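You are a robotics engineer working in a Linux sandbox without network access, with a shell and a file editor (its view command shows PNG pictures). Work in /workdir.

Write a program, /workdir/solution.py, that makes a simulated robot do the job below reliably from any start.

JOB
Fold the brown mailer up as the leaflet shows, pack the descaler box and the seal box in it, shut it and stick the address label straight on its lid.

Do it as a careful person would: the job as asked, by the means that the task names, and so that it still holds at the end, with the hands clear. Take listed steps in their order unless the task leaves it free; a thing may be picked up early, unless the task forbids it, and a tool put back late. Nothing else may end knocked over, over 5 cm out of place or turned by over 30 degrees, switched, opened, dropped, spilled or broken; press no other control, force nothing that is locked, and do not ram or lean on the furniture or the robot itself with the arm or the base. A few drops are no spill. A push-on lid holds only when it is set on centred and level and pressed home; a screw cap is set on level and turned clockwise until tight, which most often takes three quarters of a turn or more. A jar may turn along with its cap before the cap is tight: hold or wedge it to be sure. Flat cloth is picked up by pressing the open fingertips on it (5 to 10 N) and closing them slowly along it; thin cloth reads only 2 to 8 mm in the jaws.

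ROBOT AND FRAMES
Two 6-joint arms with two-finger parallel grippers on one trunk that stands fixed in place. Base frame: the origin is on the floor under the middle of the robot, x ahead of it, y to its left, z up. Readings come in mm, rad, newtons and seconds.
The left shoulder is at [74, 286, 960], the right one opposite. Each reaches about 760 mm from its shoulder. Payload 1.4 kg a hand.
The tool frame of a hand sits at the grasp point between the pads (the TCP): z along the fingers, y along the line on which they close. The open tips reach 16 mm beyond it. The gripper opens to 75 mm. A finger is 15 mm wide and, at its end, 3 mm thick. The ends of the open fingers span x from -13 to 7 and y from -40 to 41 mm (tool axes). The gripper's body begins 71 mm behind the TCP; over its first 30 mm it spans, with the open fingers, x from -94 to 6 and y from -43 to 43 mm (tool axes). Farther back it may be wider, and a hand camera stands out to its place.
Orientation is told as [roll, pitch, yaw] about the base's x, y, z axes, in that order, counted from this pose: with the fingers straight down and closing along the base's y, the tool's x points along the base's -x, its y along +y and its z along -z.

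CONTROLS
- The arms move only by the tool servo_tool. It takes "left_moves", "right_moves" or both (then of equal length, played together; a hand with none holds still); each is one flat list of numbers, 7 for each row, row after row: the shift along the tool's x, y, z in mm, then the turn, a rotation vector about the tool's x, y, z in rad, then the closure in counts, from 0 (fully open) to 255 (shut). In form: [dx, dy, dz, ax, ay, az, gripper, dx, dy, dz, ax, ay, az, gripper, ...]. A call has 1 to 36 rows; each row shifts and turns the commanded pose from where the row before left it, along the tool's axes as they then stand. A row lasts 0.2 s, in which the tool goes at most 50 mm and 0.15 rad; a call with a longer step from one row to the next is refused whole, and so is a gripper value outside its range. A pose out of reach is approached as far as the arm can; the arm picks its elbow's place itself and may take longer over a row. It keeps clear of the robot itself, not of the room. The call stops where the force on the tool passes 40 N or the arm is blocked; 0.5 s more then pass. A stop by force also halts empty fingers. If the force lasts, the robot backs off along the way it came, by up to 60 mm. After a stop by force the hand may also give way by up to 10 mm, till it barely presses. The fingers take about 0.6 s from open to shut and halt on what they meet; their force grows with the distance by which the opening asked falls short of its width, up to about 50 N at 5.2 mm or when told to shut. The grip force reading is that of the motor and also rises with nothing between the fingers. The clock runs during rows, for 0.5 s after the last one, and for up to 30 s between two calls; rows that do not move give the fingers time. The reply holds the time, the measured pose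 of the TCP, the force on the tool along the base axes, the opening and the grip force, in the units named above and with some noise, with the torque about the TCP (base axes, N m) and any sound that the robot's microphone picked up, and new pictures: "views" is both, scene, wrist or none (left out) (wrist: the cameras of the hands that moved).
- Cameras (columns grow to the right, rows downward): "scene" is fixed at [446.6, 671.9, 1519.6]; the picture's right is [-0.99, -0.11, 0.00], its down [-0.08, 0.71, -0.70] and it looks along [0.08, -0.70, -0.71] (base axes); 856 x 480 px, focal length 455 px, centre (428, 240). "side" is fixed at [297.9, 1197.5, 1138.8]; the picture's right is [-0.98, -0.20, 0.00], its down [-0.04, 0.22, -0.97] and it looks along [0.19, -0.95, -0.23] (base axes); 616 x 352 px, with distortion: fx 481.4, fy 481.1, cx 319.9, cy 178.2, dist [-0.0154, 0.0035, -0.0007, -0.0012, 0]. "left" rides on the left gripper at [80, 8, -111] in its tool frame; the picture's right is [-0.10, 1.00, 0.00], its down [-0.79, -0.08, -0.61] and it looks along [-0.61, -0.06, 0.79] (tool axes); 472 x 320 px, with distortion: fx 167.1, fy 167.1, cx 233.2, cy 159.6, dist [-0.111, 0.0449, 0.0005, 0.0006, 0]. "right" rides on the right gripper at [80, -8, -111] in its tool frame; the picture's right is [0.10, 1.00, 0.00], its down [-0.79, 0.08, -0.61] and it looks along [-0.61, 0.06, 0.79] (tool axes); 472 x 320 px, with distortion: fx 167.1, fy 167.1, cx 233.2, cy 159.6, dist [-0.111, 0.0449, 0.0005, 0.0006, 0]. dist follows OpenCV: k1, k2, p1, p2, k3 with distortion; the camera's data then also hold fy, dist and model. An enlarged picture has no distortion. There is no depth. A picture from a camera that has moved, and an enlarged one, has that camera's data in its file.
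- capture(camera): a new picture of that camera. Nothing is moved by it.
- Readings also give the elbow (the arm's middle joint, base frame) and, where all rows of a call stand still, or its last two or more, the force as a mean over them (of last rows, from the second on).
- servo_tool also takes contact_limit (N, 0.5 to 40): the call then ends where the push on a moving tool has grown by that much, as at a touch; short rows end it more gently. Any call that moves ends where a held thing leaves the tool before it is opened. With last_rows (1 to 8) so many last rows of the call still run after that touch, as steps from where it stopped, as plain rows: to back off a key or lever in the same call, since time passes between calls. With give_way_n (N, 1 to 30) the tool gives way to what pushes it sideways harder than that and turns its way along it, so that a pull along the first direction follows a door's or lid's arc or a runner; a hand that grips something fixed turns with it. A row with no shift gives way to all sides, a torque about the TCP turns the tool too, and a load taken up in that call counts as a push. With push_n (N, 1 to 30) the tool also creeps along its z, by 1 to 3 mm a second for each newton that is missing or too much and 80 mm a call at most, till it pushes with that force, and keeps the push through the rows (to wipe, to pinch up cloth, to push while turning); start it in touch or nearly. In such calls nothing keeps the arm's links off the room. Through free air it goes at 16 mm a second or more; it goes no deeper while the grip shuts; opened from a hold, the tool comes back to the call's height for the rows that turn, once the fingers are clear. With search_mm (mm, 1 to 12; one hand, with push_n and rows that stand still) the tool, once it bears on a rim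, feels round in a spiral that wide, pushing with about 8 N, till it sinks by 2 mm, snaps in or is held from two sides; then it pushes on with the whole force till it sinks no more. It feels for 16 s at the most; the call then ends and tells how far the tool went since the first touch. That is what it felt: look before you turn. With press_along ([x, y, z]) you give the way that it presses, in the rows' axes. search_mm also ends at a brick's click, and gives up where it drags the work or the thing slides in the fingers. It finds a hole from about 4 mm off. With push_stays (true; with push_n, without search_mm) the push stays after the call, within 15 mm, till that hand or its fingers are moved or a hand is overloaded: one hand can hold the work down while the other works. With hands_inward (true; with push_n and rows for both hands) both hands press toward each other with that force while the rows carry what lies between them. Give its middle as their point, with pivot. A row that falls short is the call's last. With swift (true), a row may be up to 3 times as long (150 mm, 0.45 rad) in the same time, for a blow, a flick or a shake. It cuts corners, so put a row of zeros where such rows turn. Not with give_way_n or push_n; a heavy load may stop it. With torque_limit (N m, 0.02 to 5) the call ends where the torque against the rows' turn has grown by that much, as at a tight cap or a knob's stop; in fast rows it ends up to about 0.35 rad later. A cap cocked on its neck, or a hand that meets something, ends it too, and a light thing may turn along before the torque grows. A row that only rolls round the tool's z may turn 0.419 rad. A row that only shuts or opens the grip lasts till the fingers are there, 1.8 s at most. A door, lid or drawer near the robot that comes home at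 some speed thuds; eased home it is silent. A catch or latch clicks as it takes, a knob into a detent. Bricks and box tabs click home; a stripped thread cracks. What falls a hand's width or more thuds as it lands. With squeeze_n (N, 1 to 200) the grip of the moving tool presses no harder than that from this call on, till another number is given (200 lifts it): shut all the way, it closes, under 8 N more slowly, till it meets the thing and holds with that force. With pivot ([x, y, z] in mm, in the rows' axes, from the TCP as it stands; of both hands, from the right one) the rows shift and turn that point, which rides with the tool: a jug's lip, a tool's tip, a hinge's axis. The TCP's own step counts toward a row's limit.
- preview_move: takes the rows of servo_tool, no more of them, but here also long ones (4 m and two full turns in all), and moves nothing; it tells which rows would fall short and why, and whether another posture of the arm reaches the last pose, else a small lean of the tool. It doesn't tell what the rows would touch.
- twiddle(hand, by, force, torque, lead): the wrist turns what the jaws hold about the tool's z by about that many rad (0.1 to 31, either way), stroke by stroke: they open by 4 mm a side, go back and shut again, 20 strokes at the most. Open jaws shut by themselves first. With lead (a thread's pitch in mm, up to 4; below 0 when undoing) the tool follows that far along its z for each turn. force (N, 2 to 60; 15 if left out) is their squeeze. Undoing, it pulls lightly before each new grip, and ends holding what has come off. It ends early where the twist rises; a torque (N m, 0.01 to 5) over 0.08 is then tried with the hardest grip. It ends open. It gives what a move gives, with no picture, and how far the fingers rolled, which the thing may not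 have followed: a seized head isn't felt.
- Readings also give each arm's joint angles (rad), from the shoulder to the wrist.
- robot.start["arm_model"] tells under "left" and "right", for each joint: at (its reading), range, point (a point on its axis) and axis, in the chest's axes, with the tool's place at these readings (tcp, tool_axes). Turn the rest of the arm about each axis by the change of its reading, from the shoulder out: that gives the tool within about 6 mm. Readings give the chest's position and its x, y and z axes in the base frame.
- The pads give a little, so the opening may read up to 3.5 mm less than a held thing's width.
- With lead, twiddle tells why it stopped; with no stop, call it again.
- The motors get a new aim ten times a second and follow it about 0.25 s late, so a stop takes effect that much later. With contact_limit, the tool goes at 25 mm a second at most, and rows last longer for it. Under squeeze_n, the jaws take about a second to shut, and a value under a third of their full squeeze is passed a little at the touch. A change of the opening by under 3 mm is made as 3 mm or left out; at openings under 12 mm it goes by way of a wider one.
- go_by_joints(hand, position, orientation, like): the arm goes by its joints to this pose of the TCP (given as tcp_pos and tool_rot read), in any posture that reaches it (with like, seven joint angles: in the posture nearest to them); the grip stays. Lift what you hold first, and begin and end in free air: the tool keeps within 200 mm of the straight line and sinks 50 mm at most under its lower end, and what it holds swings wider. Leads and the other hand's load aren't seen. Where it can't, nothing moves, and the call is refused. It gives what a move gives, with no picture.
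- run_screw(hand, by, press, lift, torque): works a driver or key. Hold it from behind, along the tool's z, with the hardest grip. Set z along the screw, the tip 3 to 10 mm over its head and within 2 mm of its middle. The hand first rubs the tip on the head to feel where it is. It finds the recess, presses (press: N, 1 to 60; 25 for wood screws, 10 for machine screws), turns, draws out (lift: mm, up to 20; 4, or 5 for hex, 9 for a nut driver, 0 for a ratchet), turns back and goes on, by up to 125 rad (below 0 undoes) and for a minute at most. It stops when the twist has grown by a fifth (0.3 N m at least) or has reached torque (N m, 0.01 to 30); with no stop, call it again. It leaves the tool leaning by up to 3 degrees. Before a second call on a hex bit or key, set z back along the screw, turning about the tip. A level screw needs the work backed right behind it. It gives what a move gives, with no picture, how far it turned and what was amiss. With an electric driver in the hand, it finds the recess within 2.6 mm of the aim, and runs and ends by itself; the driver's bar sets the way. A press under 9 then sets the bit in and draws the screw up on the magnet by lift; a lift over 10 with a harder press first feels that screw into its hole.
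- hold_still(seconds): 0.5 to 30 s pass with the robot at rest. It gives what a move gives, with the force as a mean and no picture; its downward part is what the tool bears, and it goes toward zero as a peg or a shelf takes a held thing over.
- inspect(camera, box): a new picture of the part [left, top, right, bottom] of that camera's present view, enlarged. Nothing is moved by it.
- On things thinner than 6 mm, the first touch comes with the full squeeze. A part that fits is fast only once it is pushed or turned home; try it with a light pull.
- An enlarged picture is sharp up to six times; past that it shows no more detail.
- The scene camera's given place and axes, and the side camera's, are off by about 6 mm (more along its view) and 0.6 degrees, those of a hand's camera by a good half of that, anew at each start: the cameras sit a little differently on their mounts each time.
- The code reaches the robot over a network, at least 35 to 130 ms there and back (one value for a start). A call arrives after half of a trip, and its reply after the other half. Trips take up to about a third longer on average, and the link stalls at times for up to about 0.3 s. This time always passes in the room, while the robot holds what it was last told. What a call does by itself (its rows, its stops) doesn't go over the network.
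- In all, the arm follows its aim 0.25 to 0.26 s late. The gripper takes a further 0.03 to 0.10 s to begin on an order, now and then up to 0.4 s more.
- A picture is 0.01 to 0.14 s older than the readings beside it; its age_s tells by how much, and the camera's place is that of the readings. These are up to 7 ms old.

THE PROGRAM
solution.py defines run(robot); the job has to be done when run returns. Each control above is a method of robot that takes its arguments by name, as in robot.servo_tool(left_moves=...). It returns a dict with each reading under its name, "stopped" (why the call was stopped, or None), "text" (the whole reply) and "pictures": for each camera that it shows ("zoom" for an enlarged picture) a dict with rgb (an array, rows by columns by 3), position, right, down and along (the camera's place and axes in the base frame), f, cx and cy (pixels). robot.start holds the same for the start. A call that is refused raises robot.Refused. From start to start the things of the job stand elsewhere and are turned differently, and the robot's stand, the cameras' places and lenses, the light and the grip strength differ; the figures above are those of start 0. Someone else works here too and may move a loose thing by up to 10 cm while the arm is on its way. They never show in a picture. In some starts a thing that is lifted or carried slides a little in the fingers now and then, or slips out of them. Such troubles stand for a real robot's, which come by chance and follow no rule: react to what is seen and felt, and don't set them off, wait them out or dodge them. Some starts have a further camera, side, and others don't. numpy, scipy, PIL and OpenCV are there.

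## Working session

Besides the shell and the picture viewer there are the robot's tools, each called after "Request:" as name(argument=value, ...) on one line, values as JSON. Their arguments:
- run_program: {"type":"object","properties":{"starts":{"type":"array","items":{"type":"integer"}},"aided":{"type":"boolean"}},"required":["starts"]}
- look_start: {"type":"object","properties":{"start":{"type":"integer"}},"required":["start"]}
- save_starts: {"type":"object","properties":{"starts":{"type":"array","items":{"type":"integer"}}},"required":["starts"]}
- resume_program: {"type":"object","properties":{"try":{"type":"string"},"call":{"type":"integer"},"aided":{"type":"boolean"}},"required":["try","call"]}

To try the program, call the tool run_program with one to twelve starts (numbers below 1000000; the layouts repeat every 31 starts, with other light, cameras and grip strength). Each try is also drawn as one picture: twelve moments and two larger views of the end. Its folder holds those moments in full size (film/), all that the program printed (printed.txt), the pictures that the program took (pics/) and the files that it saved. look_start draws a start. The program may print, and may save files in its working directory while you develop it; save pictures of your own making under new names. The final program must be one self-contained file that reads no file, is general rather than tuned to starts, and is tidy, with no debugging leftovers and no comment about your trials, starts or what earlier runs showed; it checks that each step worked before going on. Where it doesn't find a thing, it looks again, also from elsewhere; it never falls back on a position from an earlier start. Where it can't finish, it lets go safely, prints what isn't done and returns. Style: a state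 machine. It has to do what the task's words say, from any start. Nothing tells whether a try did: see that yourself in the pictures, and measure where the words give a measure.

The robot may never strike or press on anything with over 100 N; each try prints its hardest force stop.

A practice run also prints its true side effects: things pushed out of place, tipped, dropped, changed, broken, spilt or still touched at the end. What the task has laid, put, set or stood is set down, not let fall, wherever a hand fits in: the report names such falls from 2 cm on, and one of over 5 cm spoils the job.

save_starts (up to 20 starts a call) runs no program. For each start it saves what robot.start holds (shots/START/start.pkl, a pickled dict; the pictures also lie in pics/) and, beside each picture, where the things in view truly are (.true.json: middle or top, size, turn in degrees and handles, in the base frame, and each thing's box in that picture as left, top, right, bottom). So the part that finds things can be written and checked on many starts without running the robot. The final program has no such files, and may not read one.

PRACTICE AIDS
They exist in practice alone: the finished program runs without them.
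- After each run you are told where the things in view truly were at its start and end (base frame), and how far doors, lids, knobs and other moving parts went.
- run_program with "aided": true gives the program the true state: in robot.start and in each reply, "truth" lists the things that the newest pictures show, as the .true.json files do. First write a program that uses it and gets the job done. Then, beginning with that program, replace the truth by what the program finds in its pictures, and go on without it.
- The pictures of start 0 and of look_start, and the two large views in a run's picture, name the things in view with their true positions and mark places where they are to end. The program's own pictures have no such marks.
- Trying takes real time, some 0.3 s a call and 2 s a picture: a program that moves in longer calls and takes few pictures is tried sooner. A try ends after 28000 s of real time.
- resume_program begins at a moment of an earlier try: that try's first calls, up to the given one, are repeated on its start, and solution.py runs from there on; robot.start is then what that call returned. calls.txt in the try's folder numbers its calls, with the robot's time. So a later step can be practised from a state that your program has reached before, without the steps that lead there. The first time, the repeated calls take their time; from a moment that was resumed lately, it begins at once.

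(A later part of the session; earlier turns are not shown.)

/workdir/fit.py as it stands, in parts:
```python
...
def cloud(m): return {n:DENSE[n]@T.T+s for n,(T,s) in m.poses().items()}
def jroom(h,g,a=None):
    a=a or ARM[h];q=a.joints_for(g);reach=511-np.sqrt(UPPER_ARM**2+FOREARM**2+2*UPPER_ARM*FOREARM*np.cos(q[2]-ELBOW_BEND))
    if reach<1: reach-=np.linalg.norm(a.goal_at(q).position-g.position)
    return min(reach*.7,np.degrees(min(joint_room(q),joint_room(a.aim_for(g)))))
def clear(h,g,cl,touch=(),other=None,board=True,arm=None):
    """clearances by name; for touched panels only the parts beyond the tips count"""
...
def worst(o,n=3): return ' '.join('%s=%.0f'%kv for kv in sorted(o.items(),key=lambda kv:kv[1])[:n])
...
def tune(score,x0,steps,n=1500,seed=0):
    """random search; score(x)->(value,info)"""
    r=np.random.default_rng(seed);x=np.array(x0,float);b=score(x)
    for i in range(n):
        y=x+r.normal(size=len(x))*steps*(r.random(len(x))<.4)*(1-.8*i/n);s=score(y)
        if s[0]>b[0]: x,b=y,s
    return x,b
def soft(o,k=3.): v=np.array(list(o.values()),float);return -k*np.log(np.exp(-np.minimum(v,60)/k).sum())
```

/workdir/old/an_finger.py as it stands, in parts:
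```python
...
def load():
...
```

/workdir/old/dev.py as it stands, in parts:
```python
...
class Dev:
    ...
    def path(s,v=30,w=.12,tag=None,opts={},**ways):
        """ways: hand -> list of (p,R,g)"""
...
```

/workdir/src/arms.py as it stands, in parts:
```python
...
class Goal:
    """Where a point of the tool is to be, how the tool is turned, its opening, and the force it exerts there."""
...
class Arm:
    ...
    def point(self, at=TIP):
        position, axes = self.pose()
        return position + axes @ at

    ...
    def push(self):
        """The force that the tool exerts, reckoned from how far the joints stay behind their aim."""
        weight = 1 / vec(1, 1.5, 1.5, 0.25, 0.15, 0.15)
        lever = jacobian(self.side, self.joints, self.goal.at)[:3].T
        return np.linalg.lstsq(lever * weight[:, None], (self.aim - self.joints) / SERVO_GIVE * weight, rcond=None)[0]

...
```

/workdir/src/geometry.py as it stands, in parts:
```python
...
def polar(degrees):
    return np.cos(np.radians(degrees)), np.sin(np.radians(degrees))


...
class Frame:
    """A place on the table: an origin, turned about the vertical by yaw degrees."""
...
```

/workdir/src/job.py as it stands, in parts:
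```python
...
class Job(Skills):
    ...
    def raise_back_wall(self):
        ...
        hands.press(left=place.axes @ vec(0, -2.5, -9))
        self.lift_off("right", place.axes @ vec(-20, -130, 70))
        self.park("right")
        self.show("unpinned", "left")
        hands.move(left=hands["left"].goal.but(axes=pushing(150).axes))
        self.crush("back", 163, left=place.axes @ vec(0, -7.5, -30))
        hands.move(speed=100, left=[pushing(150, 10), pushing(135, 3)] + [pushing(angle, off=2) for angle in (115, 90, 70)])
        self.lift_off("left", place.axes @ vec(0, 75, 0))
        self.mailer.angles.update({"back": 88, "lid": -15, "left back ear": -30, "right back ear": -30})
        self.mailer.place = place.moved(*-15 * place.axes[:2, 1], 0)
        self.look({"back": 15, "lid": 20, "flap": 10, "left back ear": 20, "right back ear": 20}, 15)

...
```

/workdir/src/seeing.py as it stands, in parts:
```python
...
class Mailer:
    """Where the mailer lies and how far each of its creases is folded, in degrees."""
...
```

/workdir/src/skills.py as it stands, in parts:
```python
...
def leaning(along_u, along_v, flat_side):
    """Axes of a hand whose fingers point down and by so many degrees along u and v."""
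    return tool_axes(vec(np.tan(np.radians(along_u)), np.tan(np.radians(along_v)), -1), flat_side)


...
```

```bash
cd /workdir && cat src/cameras.py; cat mock.py fit.py
```

```text
from arms import *
from mailer import *

# ---------------------------------------------------------------- cameras


class Camera:
    """A picture and the place from which it was taken."""

    def __init__(self, picture):
        self.image = picture["rgb"].astype(np.float32)
        self.position = vec(*picture["position"])
        u, _, vt = np.linalg.svd(np.array([picture["right"], picture["down"], picture["along"]], float).T)
        self.axes = u @ vt
        self.focal = vec(picture["f"], picture.get("fy", picture["f"]))
        self.centre = vec(picture["cx"], picture["cy"]) - 0.5
        self.lens = np.zeros(5) if picture.get("dist") is None else vec(*picture["dist"])

    def placed(self, position, axes):
        other = object.__new__(Camera)
        vars(other).update(vars(self), position=position, axes=axes)
        return other

    def moved(self, change, pivot):
        turn = rotation(change[3:])
        return self.placed(pivot + turn @ (self.position - pivot) + change[:3], turn @ self.axes)

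    def project(self, points):
        local = (points - self.position) @ self.axes
        depth = np.maximum(local[..., 2], 1e-3)
        x, y = local[..., 0] / depth, local[..., 1] / depth
        k1, k2, p1, p2, _ = self.lens
        r = np.minimum(x * x + y * y, 9)
        k = 1 + k1 * r + k2 * r * r
        return np.stack([x * k + 2 * p1 * x * y + p2 * (r + 2 * x * x),
                         y * k + p1 * (r + 2 * y * y) + 2 * p2 * x * y], -1) * self.focal + self.centre

    def shows(self, pixels, border=3):
        return ((pixels > border) & (pixels < vec(*self.image.shape[1::-1]) - 1 - border)).all(-1)

    def normals(self, points, ways):
        """Pixels of edge points, and the picture's direction to the right of the way along the edge."""
        pixels = self.project(points)
        normals = (self.project(points + 0.1 * ways) - pixels)[:, ::-1] * [-1, 1]
        return pixels, normals / (np.linalg.norm(normals, axis=1, keepdims=True) + 1e-9)

    def warmth(self):
        return self.image[..., 0] - self.image[..., 2]

    def card(self):
        """How much each pixel looks like brown card: about 1 on card, 0 on the table and on dark things."""
        red, green, blue = cv2.GaussianBlur(self.image, (0, 0), 1).transpose(2, 0, 1)
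        tint = (red - blue) / (red + green + blue + 30)
        browns = tint[(tint > 0.1) & (tint < 0.25)]
        level = np.percentile(browns, 70) if browns.size > 300 else 0.16
        return np.clip((tint - level + 0.1) / 0.05, 0, 1)

    def dark(self, grow=3):
        value = cv2.GaussianBlur(self.image.max(2), (0, 0), 1)
        return cv2.dilate(np.uint8(value < 0.42 * np.percentile(value, 85)), np.ones((2 * grow + 1,) * 2)) > 0


def sample(image, pixels):
    return map_coordinates(image, [pixels[..., 1], pixels[..., 0]], order=1, mode="nearest")


def find_edges(image, pixels, normals, reach):
    """Along each normal, the place where the image falls most steeply, and how steeply."""
    steps = np.arange(-reach - 2, reach + 2.01, 0.5)
    line = pixels[:, None] + steps[:, None] * normals[:, None]
    beside = (normals[:, ::-1] * [1, -1])[:, None]
    fall = -2 * gaussian_filter1d(sum(sample(image, line + k * beside) for k in (-1, 0, 1)) / 3, 1.6, axis=1, order=1)
    best, rows = 4 + np.argmax(fall[:, 4:-4], 1), np.arange(len(pixels))
    a, b, c = (fall[rows, best + k] for k in (-1, 0, 1))
    offsets = steps[best] + 0.5 * np.clip(0.5 * (a - c) / np.minimum(a - 2 * b + c, -1e-6), -1, 1)
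    return pixels + offsets[:, None] * normals, b


def fit_camera(camera, image, points, ways, pivot, spread, reaches, hidden):
    """The change of the camera's pose that lays known edges on those in the image, its covariance, and the share found."""
    change = np.zeros(6)
    for reach in reaches:
        pixels, normals = camera.moved(change, pivot).normals(points, ways)
        seen = camera.shows(pixels) & (sample(hidden, pixels) == 0)
        if seen.sum() < 40:
            return None
        edges, fall = find_edges(image, pixels[seen], normals[seen], reach)
        clear = fall > 0.3 * np.percentile(fall, 75)
        used, edges, normals = points[seen][clear], edges[clear], normals[seen][clear]

        def misfit(x):
            return np.r_[((camera.moved(x, pivot).project(used) - edges) * normals).sum(1), 0.3 * x / spread]

        fit = least_squares(misfit, change, loss="cauchy", f_scale=max(0.3, reach / 6), x_scale=spread)
        change = fit.x
    return change, 0.25 * np.linalg.inv(fit.jac.T @ fit.jac), (abs(fit.fun[:-6]) < 0.6).sum() / seen.sum()


def on_table(camera, image, left, far, size, step, height=TABLE):
    """The image as seen from above: rows run toward the robot from x = far, columns to its right from y = left."""
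    rows, columns = np.mgrid[:size[0], :size[1]]
    pixels = camera.project(np.stack([far - rows * step, left - columns * step, np.full(size, height)], -1)).astype(np.float32)
    return cv2.remap(image, pixels[..., 0], pixels[..., 1], cv2.INTER_LINEAR)


def find_blank(camera):
    """Where the flat blank lies, and how well its shape matches (about 1 at best)."""
    step, left, far, half = 5.0, 1050.0, 1150.0, 66
    card = on_table(camera, camera.card(), left, far, (280, 340), step)
    best = (-1, None)
    for yaw in range(-180, 180, 3):
        shape = np.zeros((2 * half + 1,) * 2, np.float32)
        for *_, corners in PANELS.values():
            flat = np.array(corners) @ about(Z, yaw)[:2, :2].T
            cv2.fillPoly(shape, [np.int32(np.round(half - flat[:, ::-1] / step))], 1)
        ring = cv2.dilate(shape, np.ones((9, 9))) - shape
        _, score, _, (column, row) = cv2.minMaxLoc(cv2.matchTemplate(card, shape / shape.sum() - ring / ring.sum(), cv2.TM_CCORR))
        if score > best[0]:
            best = score, Frame(far - (row + half) * step, left - (column + half) * step, yaw)
    score, place = best
    points, ways = blank_outline()
    for reach in (5, 3, 2):
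        pixels, normals = camera.normals(place(points), ways @ place.axes.T)
        edges, fall = find_edges(camera.warmth(), pixels, normals, reach)
        clear = camera.shows(pixels) & (fall > 0.3 * np.percentile(fall, 75))
        place = place.moved(*least_squares(lambda x: ((camera.project(place.moved(*x)(points)) - edges) * normals).sum(1)[clear],
                                           np.zeros(3), loss="soft_l1").x)
    return place, score


# ---------------------------------------------------------------- calibration against the flat blank

CAMERA_PLACE = {"left": vec(80.3, 7.8, -111.6), "right": vec(80.3, -7.8, -110.5)}
CAMERA_AXES = {side: np.array([[0.0973 * s, 0.9953, 0], [-0.7871, 0.0769 * s, -0.6121], [-0.6092, 0.0596 * s, 0.7908]]).T
               for side, s in SIGN.items()}
FINGER_INSIDE = [(3, 37.5, 14.5), (-4, 37.5, 15.1), (-13, 37.5, 7.1), (-22, 37.5, -5.2), (-33, 37.5, -23.2), (-44, 37.5, -39.6)]
FINGER_OUTSIDE = [(7, 54.0, -38), (7, 48.4, -25), (7, 43.4, -12), (7, 41.9, -3), (7, 40.5, 5), (7, 38.8, 13)]
ERROR_SPREAD = vec(0.025, 0.015, 0.015, 0.04, 0.04, 0.04, 10, 2, 3, 0.008, 0.008, 0.6, 0.6, 0.8, 0.004, 0.004, 0.004)


def in_hand(camera, side, mount):
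    """A hand's camera in the axes of its tool."""
    return camera.placed(CAMERA_PLACE[side], CAMERA_AXES[side]).moved(mount, TIP)


def joints_of_picture(arm, camera):
    axes = camera.axes @ CAMERA_AXES[arm.side].T
    return arm.bent(arm_joints(arm.side, camera.position - axes @ CAMERA_PLACE[arm.side], axes))


def true_camera(arm, camera, joints, errors):
    position, axes = arm.pose_at(joints, errors)
    local = in_hand(camera, arm.side, errors[11:])
    return camera.placed(position + axes @ local.position, axes @ local.axes)


def hand_mask(camera, gap):
    """The pixels that a hand hides from its own camera, which is given in the tool's axes."""
    mask = np.zeros(camera.image.shape[:2], np.uint8)
    parts = [[(x, y, z) for x in (-94, 8) for y in (-46, 46) for z in (-101, -62)],
             [(x, y, z) for x in (-72, -14) for y in (-30, 30) for z in (-135, -100)]]
    for s in (-1, 1):
        parts.append([(x, s * (gap / 2 + y), z) for x, z, thick in ((7, 16, 3), (-7, 16, 3), (7, -55, 27), (-60, -40, 20), (7, -75, 27))
                      for y in (0, thick)])
    for part in parts:
        cv2.fillConvexPoly(mask, cv2.convexHull(np.int32(camera.project(np.array(part, float)).round())), 1)
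    return cv2.dilate(mask, np.ones((7, 7)))


def fit_mount(side, camera):
    """How the camera sits on its hand, from the outline of the open fingers."""
    points, ways = [], []
    for line in map(np.array, (FINGER_INSIDE, FINGER_OUTSIDE)):
        for outline in (line[::-1], line * [1, -1, 1]):
            for a, b in zip(outline, outline[1:]):
                points += [a + (b - a) * t for t in (0.125, 0.375, 0.625, 0.875)]
                ways += [unit(b - a)] * 4
    fit = fit_camera(in_hand(camera, side, np.zeros(6)), -camera.image.mean(2), np.array(points), -np.array(ways), TIP,
                     vec(3, 3, 4, 0.006, 0.006, 0.006), (9, 6, 4, 2, 2), np.zeros(camera.image.shape[:2], np.uint8))
    return fit[0] if fit and fit[2] > 0.7 else None


def locate_camera(camera, place, hidden, pivot):
    """Where a hand's camera truly is, from the flat blank in its picture: that pose and its covariance."""
    points, ways = blank_outline()
    points, ways = place(points), ways @ place.axes.T
    card, hidden = cv2.GaussianBlur(camera.card(), (0, 0), 2), np.uint8(hidden | camera.dark())
    best = (-np.inf, None)
    for pan in np.radians(np.arange(-9, 9.1, 1.5)):
        for tilt in np.radians(np.arange(-9, 9.1, 1.5)):
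            trial = camera.placed(camera.position, camera.axes @ rotation([tilt, pan, 0]))
            pixels, normals = trial.normals(points, ways)
            seen = camera.shows(pixels) & (sample(hidden, pixels) == 0)
            score = (sample(card, pixels - 5 * normals) - sample(card, pixels + 5 * normals))[seen].sum()
            best = max(best, (score, trial), key=lambda pair: pair[0])
    fit = fit_camera(best[1], camera.warmth(), points, ways, pivot, vec(10, 10, 10, 0.05, 0.05, 0.05), (12, 8, 5, 3, 2), hidden)
    return (best[1].moved(fit[0], pivot), fit[1]) if fit and fit[2] > 0.6 else None


def fit_arms(hands, sightings, mounts, place):
    """Sets the arms' errors so that they explain the sightings, each a camera's pose in the blank's axes.
    Returns where the blank then lies, and what remains unexplained of each sighting in mm."""
    slack = np.diag(vec(0.5, 0.5, 0.5, 0.002, 0.002, 0.002) ** 2)
    weights = [np.linalg.inv(np.linalg.cholesky(covariance + slack)) for *_, covariance in sightings]
    expected = np.concatenate([np.r_[np.zeros(11), mounts[side]] for side in mounts] + [np.zeros(3)])
    spread = np.r_[np.tile(ERROR_SPREAD, len(mounts)), 100, 100, 10]

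    def misses(x):
        errors, blank = dict(zip(mounts, x[:-3].reshape(-1, 17))), place.moved(*x[-3:])
        for side, joints, pivot, seen, _ in sightings:
            model = true_camera(hands[side], seen, joints, errors[side])
            turn = blank.axes.T @ model.axes @ seen.axes.T
            shift = blank.local(model.position) + turn @ (pivot - seen.position) - pivot
            yield np.r_[blank.axes @ shift, blank.axes @ rotation_vector(turn)]

    start = np.concatenate([np.r_[hands[side].errors[:11], mounts[side]] for side in mounts] + [np.zeros(3)])
    x = least_squares(lambda x: np.concatenate([w @ miss for w, miss in zip(weights, misses(x))] + [(x - expected) / spread]),
                      start, x_scale=spread, loss="soft_l1", f_scale=2.5, ftol=1e-4).x
    for side, errors in zip(mounts, x[:-3].reshape(-1, 17)):
        hands[side].errors = errors
    return place.moved(*x[-3:]), np.array([np.linalg.norm(miss[:3]) for miss in misses(x)])
"""dry run: python3 mock.py START ; ideal arms, drawn pictures; reports clearances"""
import sys,glob,json,pickle,runpy,os; sys.path.insert(0,'/workdir/src')
import dev
from dev import *
class Mock:
    dry=True
    class Refused(Exception): pass
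    def __init__(s,n):
        s.start=pickle.load(open(f'/workdir/shots/{n}/start.pkl','rb'));s.r=dict(s.start);s.k=0
        s.c={h:[*arm_points(h,Arm(h,s.r).joints)[:2],0] for h in SIGN};s.job=None
    def set(s,arms):
        s.c={h:[*arm_points(h,a.aim)[:2],255*(1-a.goal.gap/75)] for h,a in arms.items()}
    def out(s):
        for h,c in s.c.items():
            p,R=c[:2]
            if s.job and h in s.loaded: p,R,_=arm_points(h,s.loaded[h])
            s.r[h+'_tcp_pos']=list(p);s.r[h+'_tool_rot']=list(Rotation.from_matrix(R*[-1,1,-1]).as_euler('xyz'));s.r[h+'_finger_gap']=75*(1-c[2]/255)
        return dict(s.r,stopped=None,text='')
    loaded={}
    def __getattr__(s,n): return lambda **k:s.out()
def play(self,steps,options):
    """ideal motion, with checks"""
    w={};job=JOB[0];job.spy.n+=1
    for goals in (dict(zip(steps,row)) for row in zip(*steps.values())):
        for h,g in goals.items():
            a=self[h];a.goal=g;a.trim=np.zeros(6);a.aim=a.aim_for(g);a.joints=a.joints_for(g);a.gap=max(g.gap,2.3)
            for q in(a.aim,a.joints):
                if joint_room(q)<.1: w[h+' reach']=min(w.get(h+' reach',(9,)),(round(joint_room(q),2),str(np.degrees(q).round())))
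            if min(a.aim[4],np.pi-a.aim[4])<.2: w[h+' singular']=1
        def low(k,v,lim):
            if v<lim: w[k]=min(w.get(k,99),round(v))
        sp={h:arm_spheres(h,self[h].aim,self[h].gap) for h in SIGN};low('arms(aim)',gap_between(*sp.values()),5)
        for h in steps: low(h+' trunk',gap_to_trunk(sp[h]),0)
        sp={h:arm_spheres(h,self[h].joints,self[h].gap) for h in SIGN};low('arms',gap_between(*sp.values()),5)
        for h in steps:
            g=goals[h];P=hand_points(g.gap)@g.axes.T+g.position;low(h+' table',min(P[:,2].min(),(sp[h][:29,2]-sp[h][:29,3]).min())-TABLE,-.5)
            low(h+' board',(np.hypot(np.maximum(sp[h][:,1]-20,0),np.maximum(sp[h][:,2]-830,0))-sp[h][:,3]).min() if getattr(job,'mind_board',True) else 9,0)
            if job.mailer:
                for name,(T,sh) in job.mailer.poses().items():
                    if name in getattr(job,'touching',()) or not any(abs(job.mailer.angles[k])>5 for k in chain(name)): continue
                    L=(sp[h][:,:3]-sh)@T;poly=np.float32(PANELS[name][3]);near=abs(L[:,2]-1.5)<sp[h][:,3]+1
                    for l,r in zip(L[near],sp[h][near,3]):
                        if r>11: low(h+' '+name,np.hypot(max(0,-cv2.pointPolygonTest(poly,(l[0],l[1]),True)),l[2]-1.5)-r-1.5,0)
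    if w:
        f=[x for x in traceback.extract_stack() if x.filename.endswith(('job.py','solution.py','skills.py'))][-1];key=(f.name,f.lineno,tuple(w))
        if key not in SAID or os.environ.get('ALL'): print('MOCK',f.name,f.lineno,w,file=sys.stderr)
        SAID.add(key)
SAID=set()
def chain(n): return [] if n is None else [n]+chain(PANELS[n][0])
def hand_points(gap):
    P=[(x,s*(gap/2+y),z) for s in(-1,1) for x,z,t in((7,16,3),(-7,16,3),(-22,-3,8),(-44,-23,15),(-64,-36,20),(-101,-47,25),(7,-50,25),(7,-70,27),(-94,-70,27)) for y in(0,t)]
    return np.array(P+[(x,y,z) for x in(-94,6) for y in(-43,43) for z in(-71,-101)]+[(x,y,z) for x in(70,105) for y in(-22,22) for z in(-100,-136)],float)
JOB=[]
if __name__=='__main__':
    Hands.play=play;Hands.settle=lambda *a,**k:None;Arm.correct=lambda *a,**k:None;Hands.wait=lambda *a,**k:None
    init=Dev.__init__
    def init2(s,r): init(s,r);JOB.append(s)
    Dev.__init__=init2;n=int(sys.argv[1]) if len(sys.argv)>1 else 0
    def fb(s): s.park('left','right');x,y,a=json.load(open('/workdir/truepose.json'))[n];s.mailer=Mailer(Frame(x,y,np.degrees(a)))
    Dev.find_blank=fb
    def cal(s):
        for h in SIGN:
            G=s.calibration_goals(h,11)
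            for g in G: s.swing(h,g)
            s.park(h)
        s.misses=0
    Dev.calibrate=cal;Dev.crush=lambda *a,**k:None
    os.makedirs('/tmp/mock',exist_ok=True);os.chdir('/tmp/mock')
    if not os.environ.get('V'): sys.stdout=open('out.txt','w')
    try: runpy.run_path('/workdir/solution.py')['run'](Mock(n))
    finally:
        sys.stdout.flush();print('mock done',[l for l in open('out.txt') if 'TROUBLE' in l],file=sys.stderr)
"""offline clearance model + orientation search"""
import sys; sys.path.insert(0,'/workdir/src')
from dev import *
from scipy.spatial import ConvexHull
import itertools
S0=pickle.load(open('/workdir/shots/0/start.pkl','rb'));ARM={h:Arm(h,S0) for h in SIGN}
PROF=[(16,-7,3),(-3,-22,9),(-23,-44,16),(-36,-64,20),(-47,-101,24),(-71,-101,27)]
FV=[np.array([(x,y,z) for z,xb,t in (a,b) for x in (7,xb) for y in (0,t)],float) for a,b in zip(PROF,PROF[1:])]
def box(x,y,z): return np.array(list(itertools.product(x,y,z)),float)
def cyl(x,r,z): return np.array([(x+r*np.cos(a),r*np.sin(a),k) for a in np.arange(8)*np.pi/4 for k in z])
BV=[box((-94,6),(-43,43),(-71,-101)),cyl(-43,31,(-101,-200)),box((0,80),(-10,10),(-108,-128)),box((72,107),(-22,22),(-100,-138))]
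def eq(v): return np.unique(ConvexHull(v).equations.round(5),axis=0)
FE=[eq(v) for v in FV];BE=[eq(v) for v in BV]
def hand_sd(g,P,part=None):
    L=(P-g.position)@g.axes;F=L.copy();F[:,1]=abs(F[:,1])-g.gap/2
    d=[(F@e[:,:3].T+e[:,3]).max(1) for e in FE]+[(L@e[:,:3].T+e[:,3]).max(1) for e in BE]
    return np.min(d if part is None else [d[i] for i in part],0)
def hand_verts(g):
    F=np.vstack(FV)+[0,g.gap/2,0];return np.vstack([F,F*[1,-1,1]]+BV)@g.axes.T+g.position
def dense(step=5.):
    o={};grid=np.mgrid[-240:240:step,-130:310:step].reshape(2,-1).T
    for n,(*_,c) in PANELS.items():
        e=EDGES[n][0];o[n]=np.vstack([e[:len(e)//2]+1.5*Z]+[vec(*p,1.5) for p in grid if cv2.pointPolygonTest(np.float32(c),p,False)>0])
    return o
DENSE=dense()
def cloud(m): return {n:DENSE[n]@T.T+s for n,(T,s) in m.poses().items()}
def jroom(h,g,a=None):
    a=a or ARM[h];q=a.joints_for(g);reach=511-np.sqrt(UPPER_ARM**2+FOREARM**2+2*UPPER_ARM*FOREARM*np.cos(q[2]-ELBOW_BEND))
    if reach<1: reach-=np.linalg.norm(a.goal_at(q).position-g.position)
    return min(reach*.7,np.degrees(min(joint_room(q),joint_room(a.aim_for(g)))))
def clear(h,g,cl,touch=(),other=None,board=True,arm=None):
    """clearances by name; for touched panels only the parts beyond the tips count"""
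    a=arm or ARM[h];q=a.joints_for(g);o={'joint':jroom(h,g,a)};sp=arm_spheres(h,q,g.gap);V_=hand_verts(g)
    far=np.linalg.norm(V_-g.position,axis=1)>np.hypot(g.gap/2+10,30)
    o['table']=min(V_[far,2].min(),(sp[:22,2]-sp[:22,3]).min())-TABLE;o['trunk']=gap_to_trunk(sp)+15
    if board: o['board']=(np.hypot(np.maximum(sp[:,1]-22,0),np.maximum(sp[:,2]-830,0))-sp[:,3]).min()
    for n,P in cl.items():
        if P[:,2].max()<TABLE+5: continue
        near=P[np.linalg.norm(P-g.position,axis=1)<260]
        if n in touch: near=near[np.linalg.norm(near-g.point,axis=1)>20]
        d=hand_sd(g,near).min()-1.5 if len(near) else 99
        o[n]=min(d*3+6 if n in touch else d,(np.linalg.norm(P[::6,None]-sp[None,:22,:3],axis=2)-sp[:22,3]).min())
    if other is not None: o['arms']=gap_between(sp,arm_spheres(OTHER[h],ARM[OTHER[h]].joints_for(other),other.gap))+8
    return o
def worst(o,n=3): return ' '.join('%s=%.0f'%kv for kv in sorted(o.items(),key=lambda kv:kv[1])[:n])
def ori(lu,lv,az): return leaning(lu,lv,vec(*polar(az),0))
def search(h,make,m,touch=(),other=None,lus=range(-60,61,15),lvs=range(-60,61,15),azs=range(0,360,30),top=6,board=True,states=None):
    """make(axes,state)->goal ; states: list of mailers"""
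    states=states or [m];cls=[cloud(s) for s in states];res=[]
    for lu,lv,az in itertools.product(lus,lvs,azs):
        gs=[make(s.place.axes@ori(lu,lv,az),s) for s in states]
        if min(jroom(h,g) for g in gs)<3: continue
        o={}
        for g,cl in zip(gs,cls):
            for k,v in clear(h,g,cl,touch,other,board).items(): o[k]=min(o.get(k,999),v)
            if min(o.values())<-8: break
        res.append((min(o.values())+.05*sum(min(v,30) for v in sorted(o.values())[:4]),(lu,lv,az),o))
    for s,k,o in sorted(res,key=lambda r:-r[0])[:top]: print('  ',k,worst(o,4))
def but(m,**a): return Mailer(m.place,{**m.angles,**{k.replace('_',' '):v for k,v in a.items()}})
def push(m,panel,spot,axes,gap=0,finger=None,off=0):
    T,s=m.poses()[panel];return touching(T@vec(*spot,-off)+s,axes,T[:,2],gap,2,finger)
def tune(score,x0,steps,n=1500,seed=0):
    """random search; score(x)->(value,info)"""
    r=np.random.default_rng(seed);x=np.array(x0,float);b=score(x)
    for i in range(n):
        y=x+r.normal(size=len(x))*steps*(r.random(len(x))<.4)*(1-.8*i/n);s=score(y)
        if s[0]>b[0]: x,b=y,s
    return x,b
def soft(o,k=3.): v=np.array(list(o.values()),float);return -k*np.log(np.exp(-np.minimum(v,60)/k).sum())
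```

```bash
cd /workdir && ls runs | tail -5; ls runs/069*; cat solution.py; python3 - <<'E'
import json,numpy as np
for n in range(31):
    t=json.load(open(f'shots/{n}/pics/000_scene.true.json'))
    t=t['things'] if isinstance(t,dict) else t
    o=f'{n:2d} '
    for x in t:
        if any(k in x['name'] for k in('descaler','seal','label')) : o+='%s %s y%s | '%(x['name'][:9],x.get('centre') or x.get('top'),x.get('yaw'))
    print(o)
print(json.dumps(t)[:2500])
E
```

```text
065_start0
066_start0
067_start0
068_start0
069_start0
calls.txt
cp_P.pkl
film
film.png
log.pkl
ov_0448_v0.png
ov_0448_v1.png
pics
printed.txt
solution.py
import sys; sys.path.insert(0,'/workdir/src')
from dev import *
dev_short=lambda t:' '.join(w for w in t.split() if w[0] not in 'rRFB' or w[:2]=='B=')
@experiment
def run(d):
    d.restore('065_start0','H');H=d.hands;d.touching=tuple(PANELS)
    A=d.spy.angles;d.spy.angles=lambda:dev_short(A())
    d.roll_side('left');d.show('out');d.lift_off('left',100*Z);d.park('left');d.look({'lid':5},8);d.snap();d.checkpoint('P')
 0 descaler  [561.0, -416.0, 762.0] y-17.0 | seal box [586.0, -335.0, 761.0] y-17.0 | address l [616.0, -241.0, 827.0] y-17.0 | 
 1 descaler  [424.0, -114.0, 762.0] y-139.0 | seal box [480.0, -178.0, 761.0] y-139.0 | address l [543.0, -253.0, 827.0] y-139.0 | 
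 2 descaler  [382.0, -234.0, 762.0] y-39.0 | seal box [436.0, -169.0, 761.0] y-39.0 | address l [498.0, -93.0, 827.0] y-39.0 | 
 3 descaler  [651.0, -135.0, 762.0] y106.0 | seal box [570.0, -159.0, 761.0] y106.0 | address l [476.0, -186.0, 827.0] y106.0 | 
 4 descaler  [379.0, -166.0, 762.0] y-84.0 | seal box [463.0, -158.0, 761.0] y-84.0 | address l [561.0, -149.0, 827.0] y-84.0 | 
 5 descaler  [674.0, -91.0, 762.0] y107.0 | seal box [593.0, -115.0, 761.0] y107.0 | address l [499.0, -144.0, 827.0] y107.0 | 
 6 descaler  [457.0, -231.0, 762.0] y-167.0 | seal box [475.0, -314.0, 761.0] y-167.0 | address l [497.0, -409.0, 827.0] y-167.0 | label fee [505.0, -446.0, 789.0] y-167.0 | 
 7 descaler  [628.0, -238.0, 762.0] y120.0 | seal box [554.0, -280.0, 761.0] y120.0 | address l [469.0, -329.0, 827.0] y120.0 | label fee [436.0, -348.0, 789.0] y120.0 | 
 8 descaler  [635.0, -55.0, 762.0] y163.0 | seal box [611.0, -137.0, 761.0] y163.0 | address l [583.0, -231.0, 827.0] y163.0 | label fee [572.0, -267.0, 789.0] y163.0 | 
 9 descaler  [486.0, -86.0, 762.0] y-118.0 | seal box [561.0, -125.0, 761.0] y-118.0 | address l [648.0, -171.0, 827.0] y-118.0 | 
10 descaler  [459.0, -102.0, 762.0] y-83.0 | seal box [544.0, -91.0, 761.0] y-83.0 | address l [641.0, -78.0, 827.0] y-83.0 | 
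11 descaler  [342.0, -287.0, 762.0] y-59.0 | seal box [416.0, -243.0, 761.0] y-59.0 | address l [500.0, -193.0, 827.0] y-59.0 | 
12 descaler  [547.0, -205.0, 762.0] y-62.0 | seal box [621.0, -165.0, 761.0] y-62.0 | address l [708.0, -118.0, 827.0] y-62.0 | 
13 descaler  [375.0, -413.0, 762.0] y-8.0 | seal box [386.0, -329.0, 761.0] y-8.0 | address l [399.0, -232.0, 827.0] y-8.0 | label fee [404.0, -194.0, 789.0] y-8.0 | 
14 descaler  [482.0, -337.0, 762.0] y-52.0 | seal box [549.0, -285.0, 761.0] y-52.0 | address l [626.0, -225.0, 827.0] y-52.0 | 
15 descaler  [367.0, -230.0, 762.0] y162.0 | seal box [341.0, -311.0, 761.0] y162.0 | address l [311.0, -404.0, 827.0] y162.0 | label fee [300.0, -441.0, 789.0] y162.0 | 
16 descaler  [503.0, -287.0, 762.0] y106.0 | seal box [421.0, -310.0, 761.0] y106.0 | address l [327.0, -337.0, 827.0] y106.0 | label fee [290.0, -348.0, 789.0] y106.0 | 
17 descaler  [379.0, -149.0, 762.0] y-100.0 | seal box [463.0, -163.0, 761.0] y-100.0 | address l [559.0, -180.0, 827.0] y-100.0 | 
18 descaler  [577.0, -299.0, 762.0] y67.0 | seal box [499.0, -267.0, 761.0] y67.0 | address l [408.0, -229.0, 827.0] y67.0 | label fee [373.0, -214.0, 789.0] y67.0 | 
19 descaler  [620.0, -222.0, 762.0] y57.0 | seal box [549.0, -176.0, 761.0] y57.0 | address l [466.0, -123.0, 827.0] y57.0 | label fee [434.0, -103.0, 789.0] y57.0 | 
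20 descaler  [405.0, -249.0, 762.0] y-36.0 | seal box [456.0, -180.0, 761.0] y-36.0 | address l [514.0, -102.0, 827.0] y-36.0 | 
21 descaler  [653.0, -256.0, 762.0] y24.0 | seal box [619.0, -179.0, 761.0] y24.0 | address l [579.0, -89.0, 827.0] y24.0 | 
22 descaler  [552.0, -88.0, 762.0] y176.0 | seal box [547.0, -173.0, 761.0] y176.0 | address l [541.0, -270.0, 827.0] y176.0 | label fee [539.0, -308.0, 789.0] y176.0 | 
23 descaler  [571.0, -425.0, 762.0] y-18.0 | seal box [598.0, -344.0, 761.0] y-18.0 | address l [628.0, -251.0, 827.0] y-18.0 | 
24 descaler  [506.0, -272.0, 762.0] y80.0 | seal box [423.0, -257.0, 761.0] y80.0 | address l [326.0, -239.0, 827.0] y80.0 | label fee [289.0, -232.0, 789.0] y80.0 | 
25 descaler  [540.0, -184.0, 762.0] y80.0 | seal box [457.0, -169.0, 761.0] y80.0 | address l [360.0, -152.0, 827.0] y80.0 | 
26 descaler  [313.0, -269.0, 762.0] y-20.0 | seal box [342.0, -189.0, 761.0] y-20.0 | address l [375.0, -97.0, 827.0] y-20.0 | label fee [388.0, -61.0, 789.0] y-20.0 | 
27 descaler  [237.0, -182.0, 762.0] y-74.0 | seal box [318.0, -158.0, 761.0] y-74.0 | address l [412.0, -131.0, 827.0] y-74.0 | 
28 descaler  [588.0, -54.0, 762.0] y171.0 | seal box [575.0, -138.0, 761.0] y171.0 | address l [559.0, -235.0, 827.0] y171.0 | 
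29 descaler  [587.0, -183.0, 762.0] y76.0 | seal box [504.0, -162.0, 761.0] y76.0 | address l [409.0, -138.0, 827.0] y76.0 | 
30 descaler  [391.0, -250.0, 762.0] y-35.0 | seal box [440.0, -181.0, 761.0] y-35.0 | address l [496.0, -101.0, 827.0] y-35.0 | 
[{"name": "brown mailer", "centre": [379.0, 241.0, 741.0], "size": [196.0, 123.0, 3.0], "yaw": -41.0, "tilt": 0, "foot_top_z": [740.0, 743.0], "box": [368, 173, 448, 223]}, {"name": "descaler box", "centre": [391.0, -250.0, 762.0], "size": [90.0, 50.0, 20.0], "yaw": -35.0, "tilt": 0, "foot_top_z": [752.0, 772.0]}, {"name": "brown mailer inside", "top": [381.0, 244.0, 743.0], "size": [152.0, 96.0], "yaw": -41.0}, {"name": "seal box", "centre": [440.0, -181.0, 761.0], "size": [75.0, 46.0, 18.0], "yaw": -35.0, "tilt": 0, "foot_top_z": [752.0, 770.0], "box": [478, 299, 512, 314]}, {"name": "address label", "centre": [496.0, -101.0, 827.0], "size": [60.0, 90.0, 0.0], "yaw": -35.0, "tilt": 0, "foot_top_z": [826.0, 828.0], "box": [488, 244, 520, 282]}, {"name": "brown mailer front wall", "centre": [318.0, 171.0, 741.0], "moves": "turns", "axis": [-0.76, 0.65, 0.0], "pivot": [339.0, 194.0, 741.0], "now": 0.0, "shut_open": [90.0, 0.0], "box": [358, 203, 433, 240]}, {"name": "brown mailer left front ear", "centre": [226.0, 251.0, 741.0], "handles": [[212.0, 269.0, 741.0]], "moves": "turns", "axis": [0.65, 0.76, 0.0], "pivot": [246.0, 232.0, 741.0], "now": -0.0, "shut_open": [90.0, 0.0], "box": [343, 199, 368, 219]}, {"name": "brown mailer right front ear", "centre": [412.0, 92.0, 741.0], "handles": [[431.0, 80.0, 741.0]], "moves": "turns", "axis": [-0.65, -0.76, 0.0], "pivot": [390.0, 108.0, 741.0], "now": -0.0, "shut_open": [90.0, 0.0], "box": [425, 223, 452, 242]}, {"name": "brown mailer left outer wall", "centre": [280.0, 326.0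, 741.0], "moves": "turns", "axis": [0.65, 0.76, 0.0], "pivot": [304.0, 305.0, 741.0], "now": 0.0, "shut_open": [90.0, 0.0], "box": [346, 168, 385, 203]}, {"name": "brown mailer right outer wall", "centre": [477.0, 156.0, 741.0], "moves": "turns", "axis": [-0.65, -0.76, 0.0], "pivot": [453.0, 177.0, 741.0], "now": 0.0, "shut_open": [90.0, 0.0], "box": [434, 191, 470, 229]}, {"name": "brown mailer back wall", "centre": [440.0, 312.0, 741.0], "moves": "turns", "axis": [0.76, -0.65, 0.0], "pivot": [419.0, 288.0, 741.0], "now": -0.0, "shut_open": [90.0, 0.0], "box": [386, 160, 454, 190]}, {"name": "brown mailer left wall top", "centre": [254.0, 348.0, 741.0], "moves": "turns", "axis": [0.65, 0.76, 0.0], "pivot": [256.0, 346.0, 741.0], "now": 0.0, "shut_open": [90.0, 0.0], "box": [345, 168, 365, 196]}, {"name": "brown mailer right wall top", "centre": [504.0, 133.0, 741.0], "moves": "turns", "axis": [-0.65, -0.76, 0.0], "pivot": [501.0, 136.0, 7
```

View /workdir/start0/pics/000_scene.png

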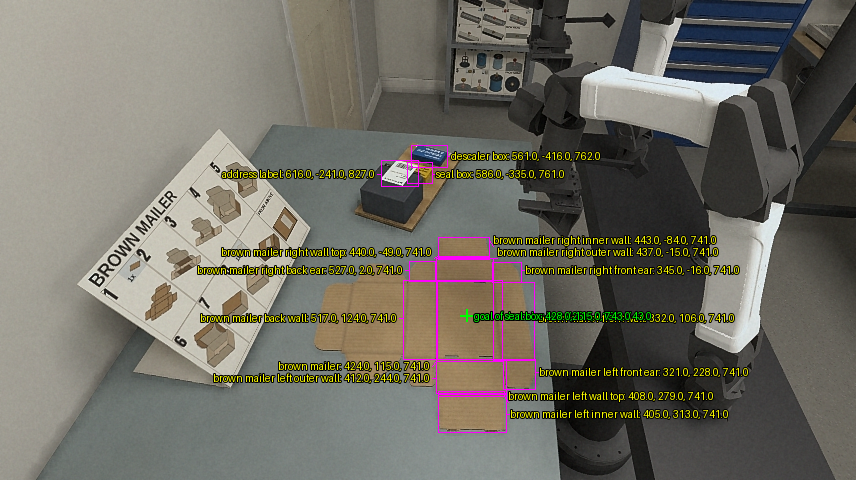

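```bash
cd /workdir && cat > /tmp/w.py <<'E'
import sys; sys.path.insert(0,'/workdir')
from fit import *
def tray(x,y,yaw,**a):
    ang={'front':89,'back':89,'lid':-5}
    for s in SIGN:
        for p in('outer','rim','inner','front ear','back ear'): ang[f'{s} {p}']=90
    ang.update({k.replace('_',' '):v for k,v in a.items()});return Mailer(Frame(x,y,yaw),ang)
def wing_goal(side,m,tilt,lv,up,gap,d=38,h=48):
    s=SIGN[side];ax=m.place.axes@leaning(-s*tilt,lv,-s*U*(1 if up else -1))
    p=m.point(f'{side} wing',s*(87+d),124.4+h,-1)
    return Goal(p,ax,gap,TIP-Y*gap/2*np.sign(ax[:,1]@m.place.axes[:,1]))
if __name__=='__main__':
  for side,places in(('left',[(402,218,-84),(420,180,-84)]),('right',[(402,218,-84),(420,200,-60),(420,160,-70),(420,220,-45)])):
    s=SIGN[side]
    for pl in places:
      for flap in(0,60):
        res=[]
        for tilt in(35,45,55,65,75):
          for lv in(0,15):
            for up in(0,1):
              o={}
              for th,gap in((-10,75),(45,75),(90,75),(130,45),(165,14)):
                m=tray(*pl,flap=flap,**{f'{side}_wing':th});g=wing_goal(side,m,tilt,lv,up,gap)
                hold=Goal(m.place(-s*95,-10,25),m.place.axes@leaning(0,36,-V),9)
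                for k,v in clear(side,g,cloud(m),(f'{side} wing',)+(('lid',) if th>120 else ()),hold).items():
                    if k in('lid',f'{side} wing') and (th>160 or th<0): continue
                    o[k]=min(o.get(k,999),v)
              res.append((min(o.values()),(tilt,lv,up),o))
        print(side,pl,flap,' ; '.join('%s %s'%(k,worst(o,3)) for _,k,o in sorted(res,key=lambda r:-r[0])[:3]))
E
python3 /tmp/w.py
```

```text
left (402, 218, -84) 0 (45, 0, 1) left wing=5 joint=6 flap=10 ; (55, 15, 1) left wing=2 lid=8 joint=16 ; (45, 15, 1) left wing=0 lid=1 flap=14
left (402, 218, -84) 60 (45, 0, 1) left wing=5 joint=6 flap=20 ; (55, 15, 1) left wing=2 lid=8 joint=16 ; (45, 15, 1) left wing=0 lid=1 flap=13
left (420, 180, -84) 0 (65, 15, 1) joint=9 left wing=10 lid=14 ; (45, 0, 1) left wing=5 flap=10 joint=12 ; (55, 0, 1) joint=4 left wing=11 flap=23
left (420, 180, -84) 60 (65, 15, 1) joint=9 left wing=10 lid=14 ; (45, 0, 1) left wing=5 joint=12 flap=20 ; (55, 0, 1) joint=4 left wing=11 lid=24
right (402, 218, -84) 0 (35, 15, 1) lid=-8 joint=-8 right wing=-7 ; (45, 15, 1) joint=-8 board=-4 right wing=0 ; (35, 0, 1) joint=-10 right wing=-1 flap=5
right (402, 218, -84) 60 (35, 15, 1) lid=-8 joint=-8 right wing=-7 ; (45, 15, 1) joint=-8 board=-4 right wing=0 ; (35, 0, 1) joint=-10 right wing=-1 flap=6
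right (420, 200, -60) 0 (45, 15, 0) joint=-66 lid=-16 right wing=-13 ; (35, 15, 0) joint=-66 lid=-17 right wing=-15 ; (55, 15, 0) joint=-68 lid=-15 right wing=-15
right (420, 200, -60) 60 (45, 15, 0) joint=-66 lid=-16 right wing=-13 ; (35, 15, 0) joint=-66 lid=-17 right wing=-15 ; (55, 15, 0) joint=-68 lid=-15 right wing=-15
right (420, 160, -70) 0 (55, 15, 0) joint=-18 lid=-15 right wing=-15 ; (65, 15, 0) joint=-19 lid=-16 board=-16 ; (45, 15, 0) joint=-20 lid=-16 right wing=-13
right (420, 160, -70) 60 (55, 15, 0) joint=-18 lid=-15 right wing=-15 ; (65, 15, 0) joint=-19 lid=-16 board=-16 ; (45, 15, 0) joint=-20 lid=-16 right wing=-13
right (420, 220, -45) 0 (35, 15, 0) joint=-115 lid=-17 right wing=-15 ; (45, 15, 0) joint=-122 lid=-16 right wing=-13 ; (35, 15, 1) joint=-130 board=-11 lid=-8
right (420, 220, -45) 60 (35, 15, 0) joint=-115 lid=-17 right wing=-15 ; (45, 15, 0) joint=-122 lid=-16 right wing=-13 ; (35, 15, 1) joint=-130 board=-11 lid=-8
```

```bash
cd /workdir && cat > /tmp/w2.py <<'E'
import sys; sys.path.insert(0,'/tmp')
from w import *
for side in ('right','left'):
  s=SIGN[side]
  for pl in [(x,y,a) for x in(380,430) for y in(160,200) for a in(-100,-85,-70)]:
        res=[];flap=0
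        for tilt in(45,55,65,75):
          for lv in(-10,0,12):
            for up in(0,1):
              o={}
              for th,gap in((-10,75),(45,75),(90,75),(130,45),(165,14)):
                m=tray(*pl,flap=flap,**{f'{side}_wing':th});g=wing_goal(side,m,tilt,lv,up,gap)
                if jroom(side,g)<-10: o['joint']=-50;break
                hold=Goal(m.place(-s*95,-10,25),m.place.axes@leaning(0,36,-V),9)
                for k,v in clear(side,g,cloud(m),(f'{side} wing',)+(('lid',) if th>120 else ()),hold).items():
                    if k in('lid',f'{side} wing') and (th>160 or th<0): continue
                    o[k]=min(o.get(k,999),v)
              o['hold']=jroom(OTHER[side],Goal(m.place(-s*95,-10,25),m.place.axes@leaning(0,36,-V),9))
              res.append((min(o.values()),(tilt,lv,up),o))
        print(side,pl,' ; '.join('%s %s'%(k,worst(o,3)) for _,k,o in sorted(res,key=lambda r:-r[0])[:2]))
E
python3 /tmp/w2.py
```

```text
right (380, 160, -100) (55, -10, 0) flap=-8 right wing=-1 board=-1 ; (55, 0, 0) flap=-12 right wing=-11 board=5
right (380, 160, -85) (45, 12, 1) joint=-6 board=-5 right wing=-0 ; (55, -10, 0) flap=-8 right wing=-1 board=-1
right (380, 160, -70) (45, 12, 1) board=-5 joint=-4 right wing=-0 ; (55, 12, 1) board=-15 joint=-6 right wing=4
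right (380, 200, -100) (55, -10, 0) flap=-8 right wing=-1 board=-1 ; (55, 0, 0) flap=-12 right wing=-11 board=5
right (380, 200, -85) (55, -10, 0) flap=-8 right wing=-1 board=-1 ; (55, 0, 0) flap=-12 right wing=-11 board=5
right (380, 200, -70) (65, 12, 0) lid=-16 board=-15 right wing=-8 ; (55, 12, 0) lid=-18 right wing=-14 joint=-10
right (430, 160, -100) (55, -10, 0) flap=-8 right wing=-1 board=-1 ; (55, 0, 0) flap=-12 right wing=-11 board=5
right (430, 160, -85) (45, 12, 1) board=-5 joint=-3 right wing=-0 ; (45, 0, 1) joint=-5 board=-3 right wing=5
right (430, 160, -70) (45, -10, 0) joint=-50 hold=31 ; (45, -10, 1) joint=-50 hold=31
right (430, 200, -100) (55, -10, 0) flap=-8 right wing=-1 board=-1 ; (55, 0, 0) flap=-12 right wing=-11 board=5
right (430, 200, -85) (45, 12, 1) joint=-7 board=-5 right wing=-0 ; (45, 0, 1) joint=-9 board=-4 right wing=5
right (430, 200, -70) (45, -10, 0) joint=-50 hold=28 ; (45, -10, 1) joint=-50 hold=28
left (380, 160, -100) (45, 12, 1) left wing=-0 lid=6 joint=13 ; (55, 12, 1) joint=-1 left wing=4 lid=13
left (380, 160, -85) (55, 0, 1) left wing=11 joint=15 flap=23 ; (65, 12, 1) left wing=9 joint=16 lid=17
left (380, 160, -70) (65, -10, 1) left wing=18 lid=22 left outer=22 ; (65, 0, 1) left wing=15 joint=23 left outer=24
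left (380, 200, -100) (45, 12, 1) left wing=-0 joint=4 lid=6 ; (45, 12, 0) lid=-16 left wing=-15 flap=-12
left (380, 200, -85) (45, 0, 1) left wing=5 flap=10 joint=13 ; (55, 0, 1) joint=5 left wing=11 flap=23
left (380, 200, -70) (65, 0, 1) left wing=15 joint=21 left outer=24 ; (65, -10, 1) joint=13 left wing=18 lid=22
left (430, 160, -100) (45, 12, 1) joint=-9 left wing=-0 lid=6 ; (45, 12, 0) lid=-16 left wing=-15 flap=-12
left (430, 160, -85) (65, 12, 1) joint=8 left wing=9 lid=17 ; (45, 0, 1) left wing=5 flap=10 joint=12
left (430, 160, -70) (65, -10, 1) left wing=18 joint=19 lid=22 ; (65, 0, 1) left wing=15 joint=19 left outer=24
left (430, 200, -100) (45, 12, 0) lid=-16 left wing=-15 flap=-12 ; (45, -10, 0) joint=-50 hold=33
left (430, 200, -85) (55, 12, 1) left wing=4 joint=10 lid=13 ; (45, 0, 1) joint=1 left wing=5 flap=10
left (430, 200, -70) (65, 0, 1) left wing=15 joint=20 left outer=24 ; (55, -10, 1) left wing=13 joint=15 flap=21
```

```bash
cd /workdir && cat > /tmp/w3.py <<'E'
import sys; sys.path.insert(0,'/tmp')
from w import *
K=((-5,-5),(45,8),(100,0),(140,-12),(172,-25))
def run(side,pl,flap,x0):
    s=SIGN[side];ms=[tray(*pl,flap=flap,lid=l,**{f'{side}_wing':th}) for th,l in K];cls=[cloud(m) for m in ms]
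    hold=Goal(ms[0].place(-s*95,-10,25),ms[0].place.axes@leaning(0,36,-V),9)
    def score(x):
        o={};x=x.reshape(-1,3)
        for m,cl,(lu,lv,az) in zip(ms,cls,x):
            g=push(m,f'{side} wing',(s*121,162),m.place.axes@leaning(s*lu,lv,vec(*polar(az),0)*[s,1,1]))
            for k,v in clear(side,g,cl,(f'{side} wing',),hold).items(): o[k]=min(o.get(k,999),v)
        return soft(o)-.02*abs(np.diff(x,axis=0)).sum(),o
    x,b=tune(score,np.ravel(x0),np.tile([8,8,12],5),500)
    print(side,pl,flap,x.reshape(-1,3).round().tolist(),worst(b[1],6))
x0=[(-54,20,276),(-47,25,268),(-46,42,233),(-54,55,214),(-45,55,214)]
for flap in (0,60):
  run('left',(402,218,-84),flap,x0);run('right',(402,218,-84),flap,x0);run('right',(400,175,-84),flap,x0)
E
time python3 /tmp/w3.py
```

```text
left (402, 218, -84) 0 [[-20.0, 70.0, 223.0], [-57.0, 54.0, 224.0], [-55.0, 54.0, 223.0], [-41.0, 50.0, 222.0], [-37.0, 48.0, 224.0]] lid=5 left wing=11 joint=14 front=24 back=25 left outer=27
right (402, 218, -84) 0 [[-21.0, 70.0, 224.0], [-46.0, 42.0, 222.0], [-36.0, 63.0, 223.0], [-34.0, 65.0, 215.0], [-30.0, 65.0, 213.0]] lid=4 right wing=11 board=16 joint=21 front=24 right rim=26
right (400, 175, -84) 0 [[-9.0, 64.0, 223.0], [-39.0, 35.0, 230.0], [-40.0, 59.0, 230.0], [-51.0, 56.0, 231.0], [-52.0, 46.0, 232.0]] lid=4 right wing=12 board=18 right rim=25 right outer=25 front=25
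left (402, 218, -84) 60 [[-20.0, 70.0, 223.0], [-57.0, 54.0, 224.0], [-55.0, 54.0, 223.0], [-41.0, 50.0, 222.0], [-37.0, 48.0, 224.0]] lid=5 left wing=11 joint=14 front=24 back=25 left outer=27
right (402, 218, -84) 60 [[-21.0, 70.0, 224.0], [-46.0, 42.0, 222.0], [-36.0, 63.0, 223.0], [-34.0, 65.0, 215.0], [-30.0, 65.0, 213.0]] lid=4 right wing=11 board=16 joint=21 front=24 right rim=26
right (400, 175, -84) 60 [[-9.0, 64.0, 223.0], [-39.0, 35.0, 230.0], [-40.0, 59.0, 230.0], [-51.0, 56.0, 231.0], [-52.0, 46.0, 232.0]] lid=4 right wing=12 board=18 right rim=25 right outer=25 front=25
real	1m48.227s
user	1m48.029s
sys	0m0.048s
```

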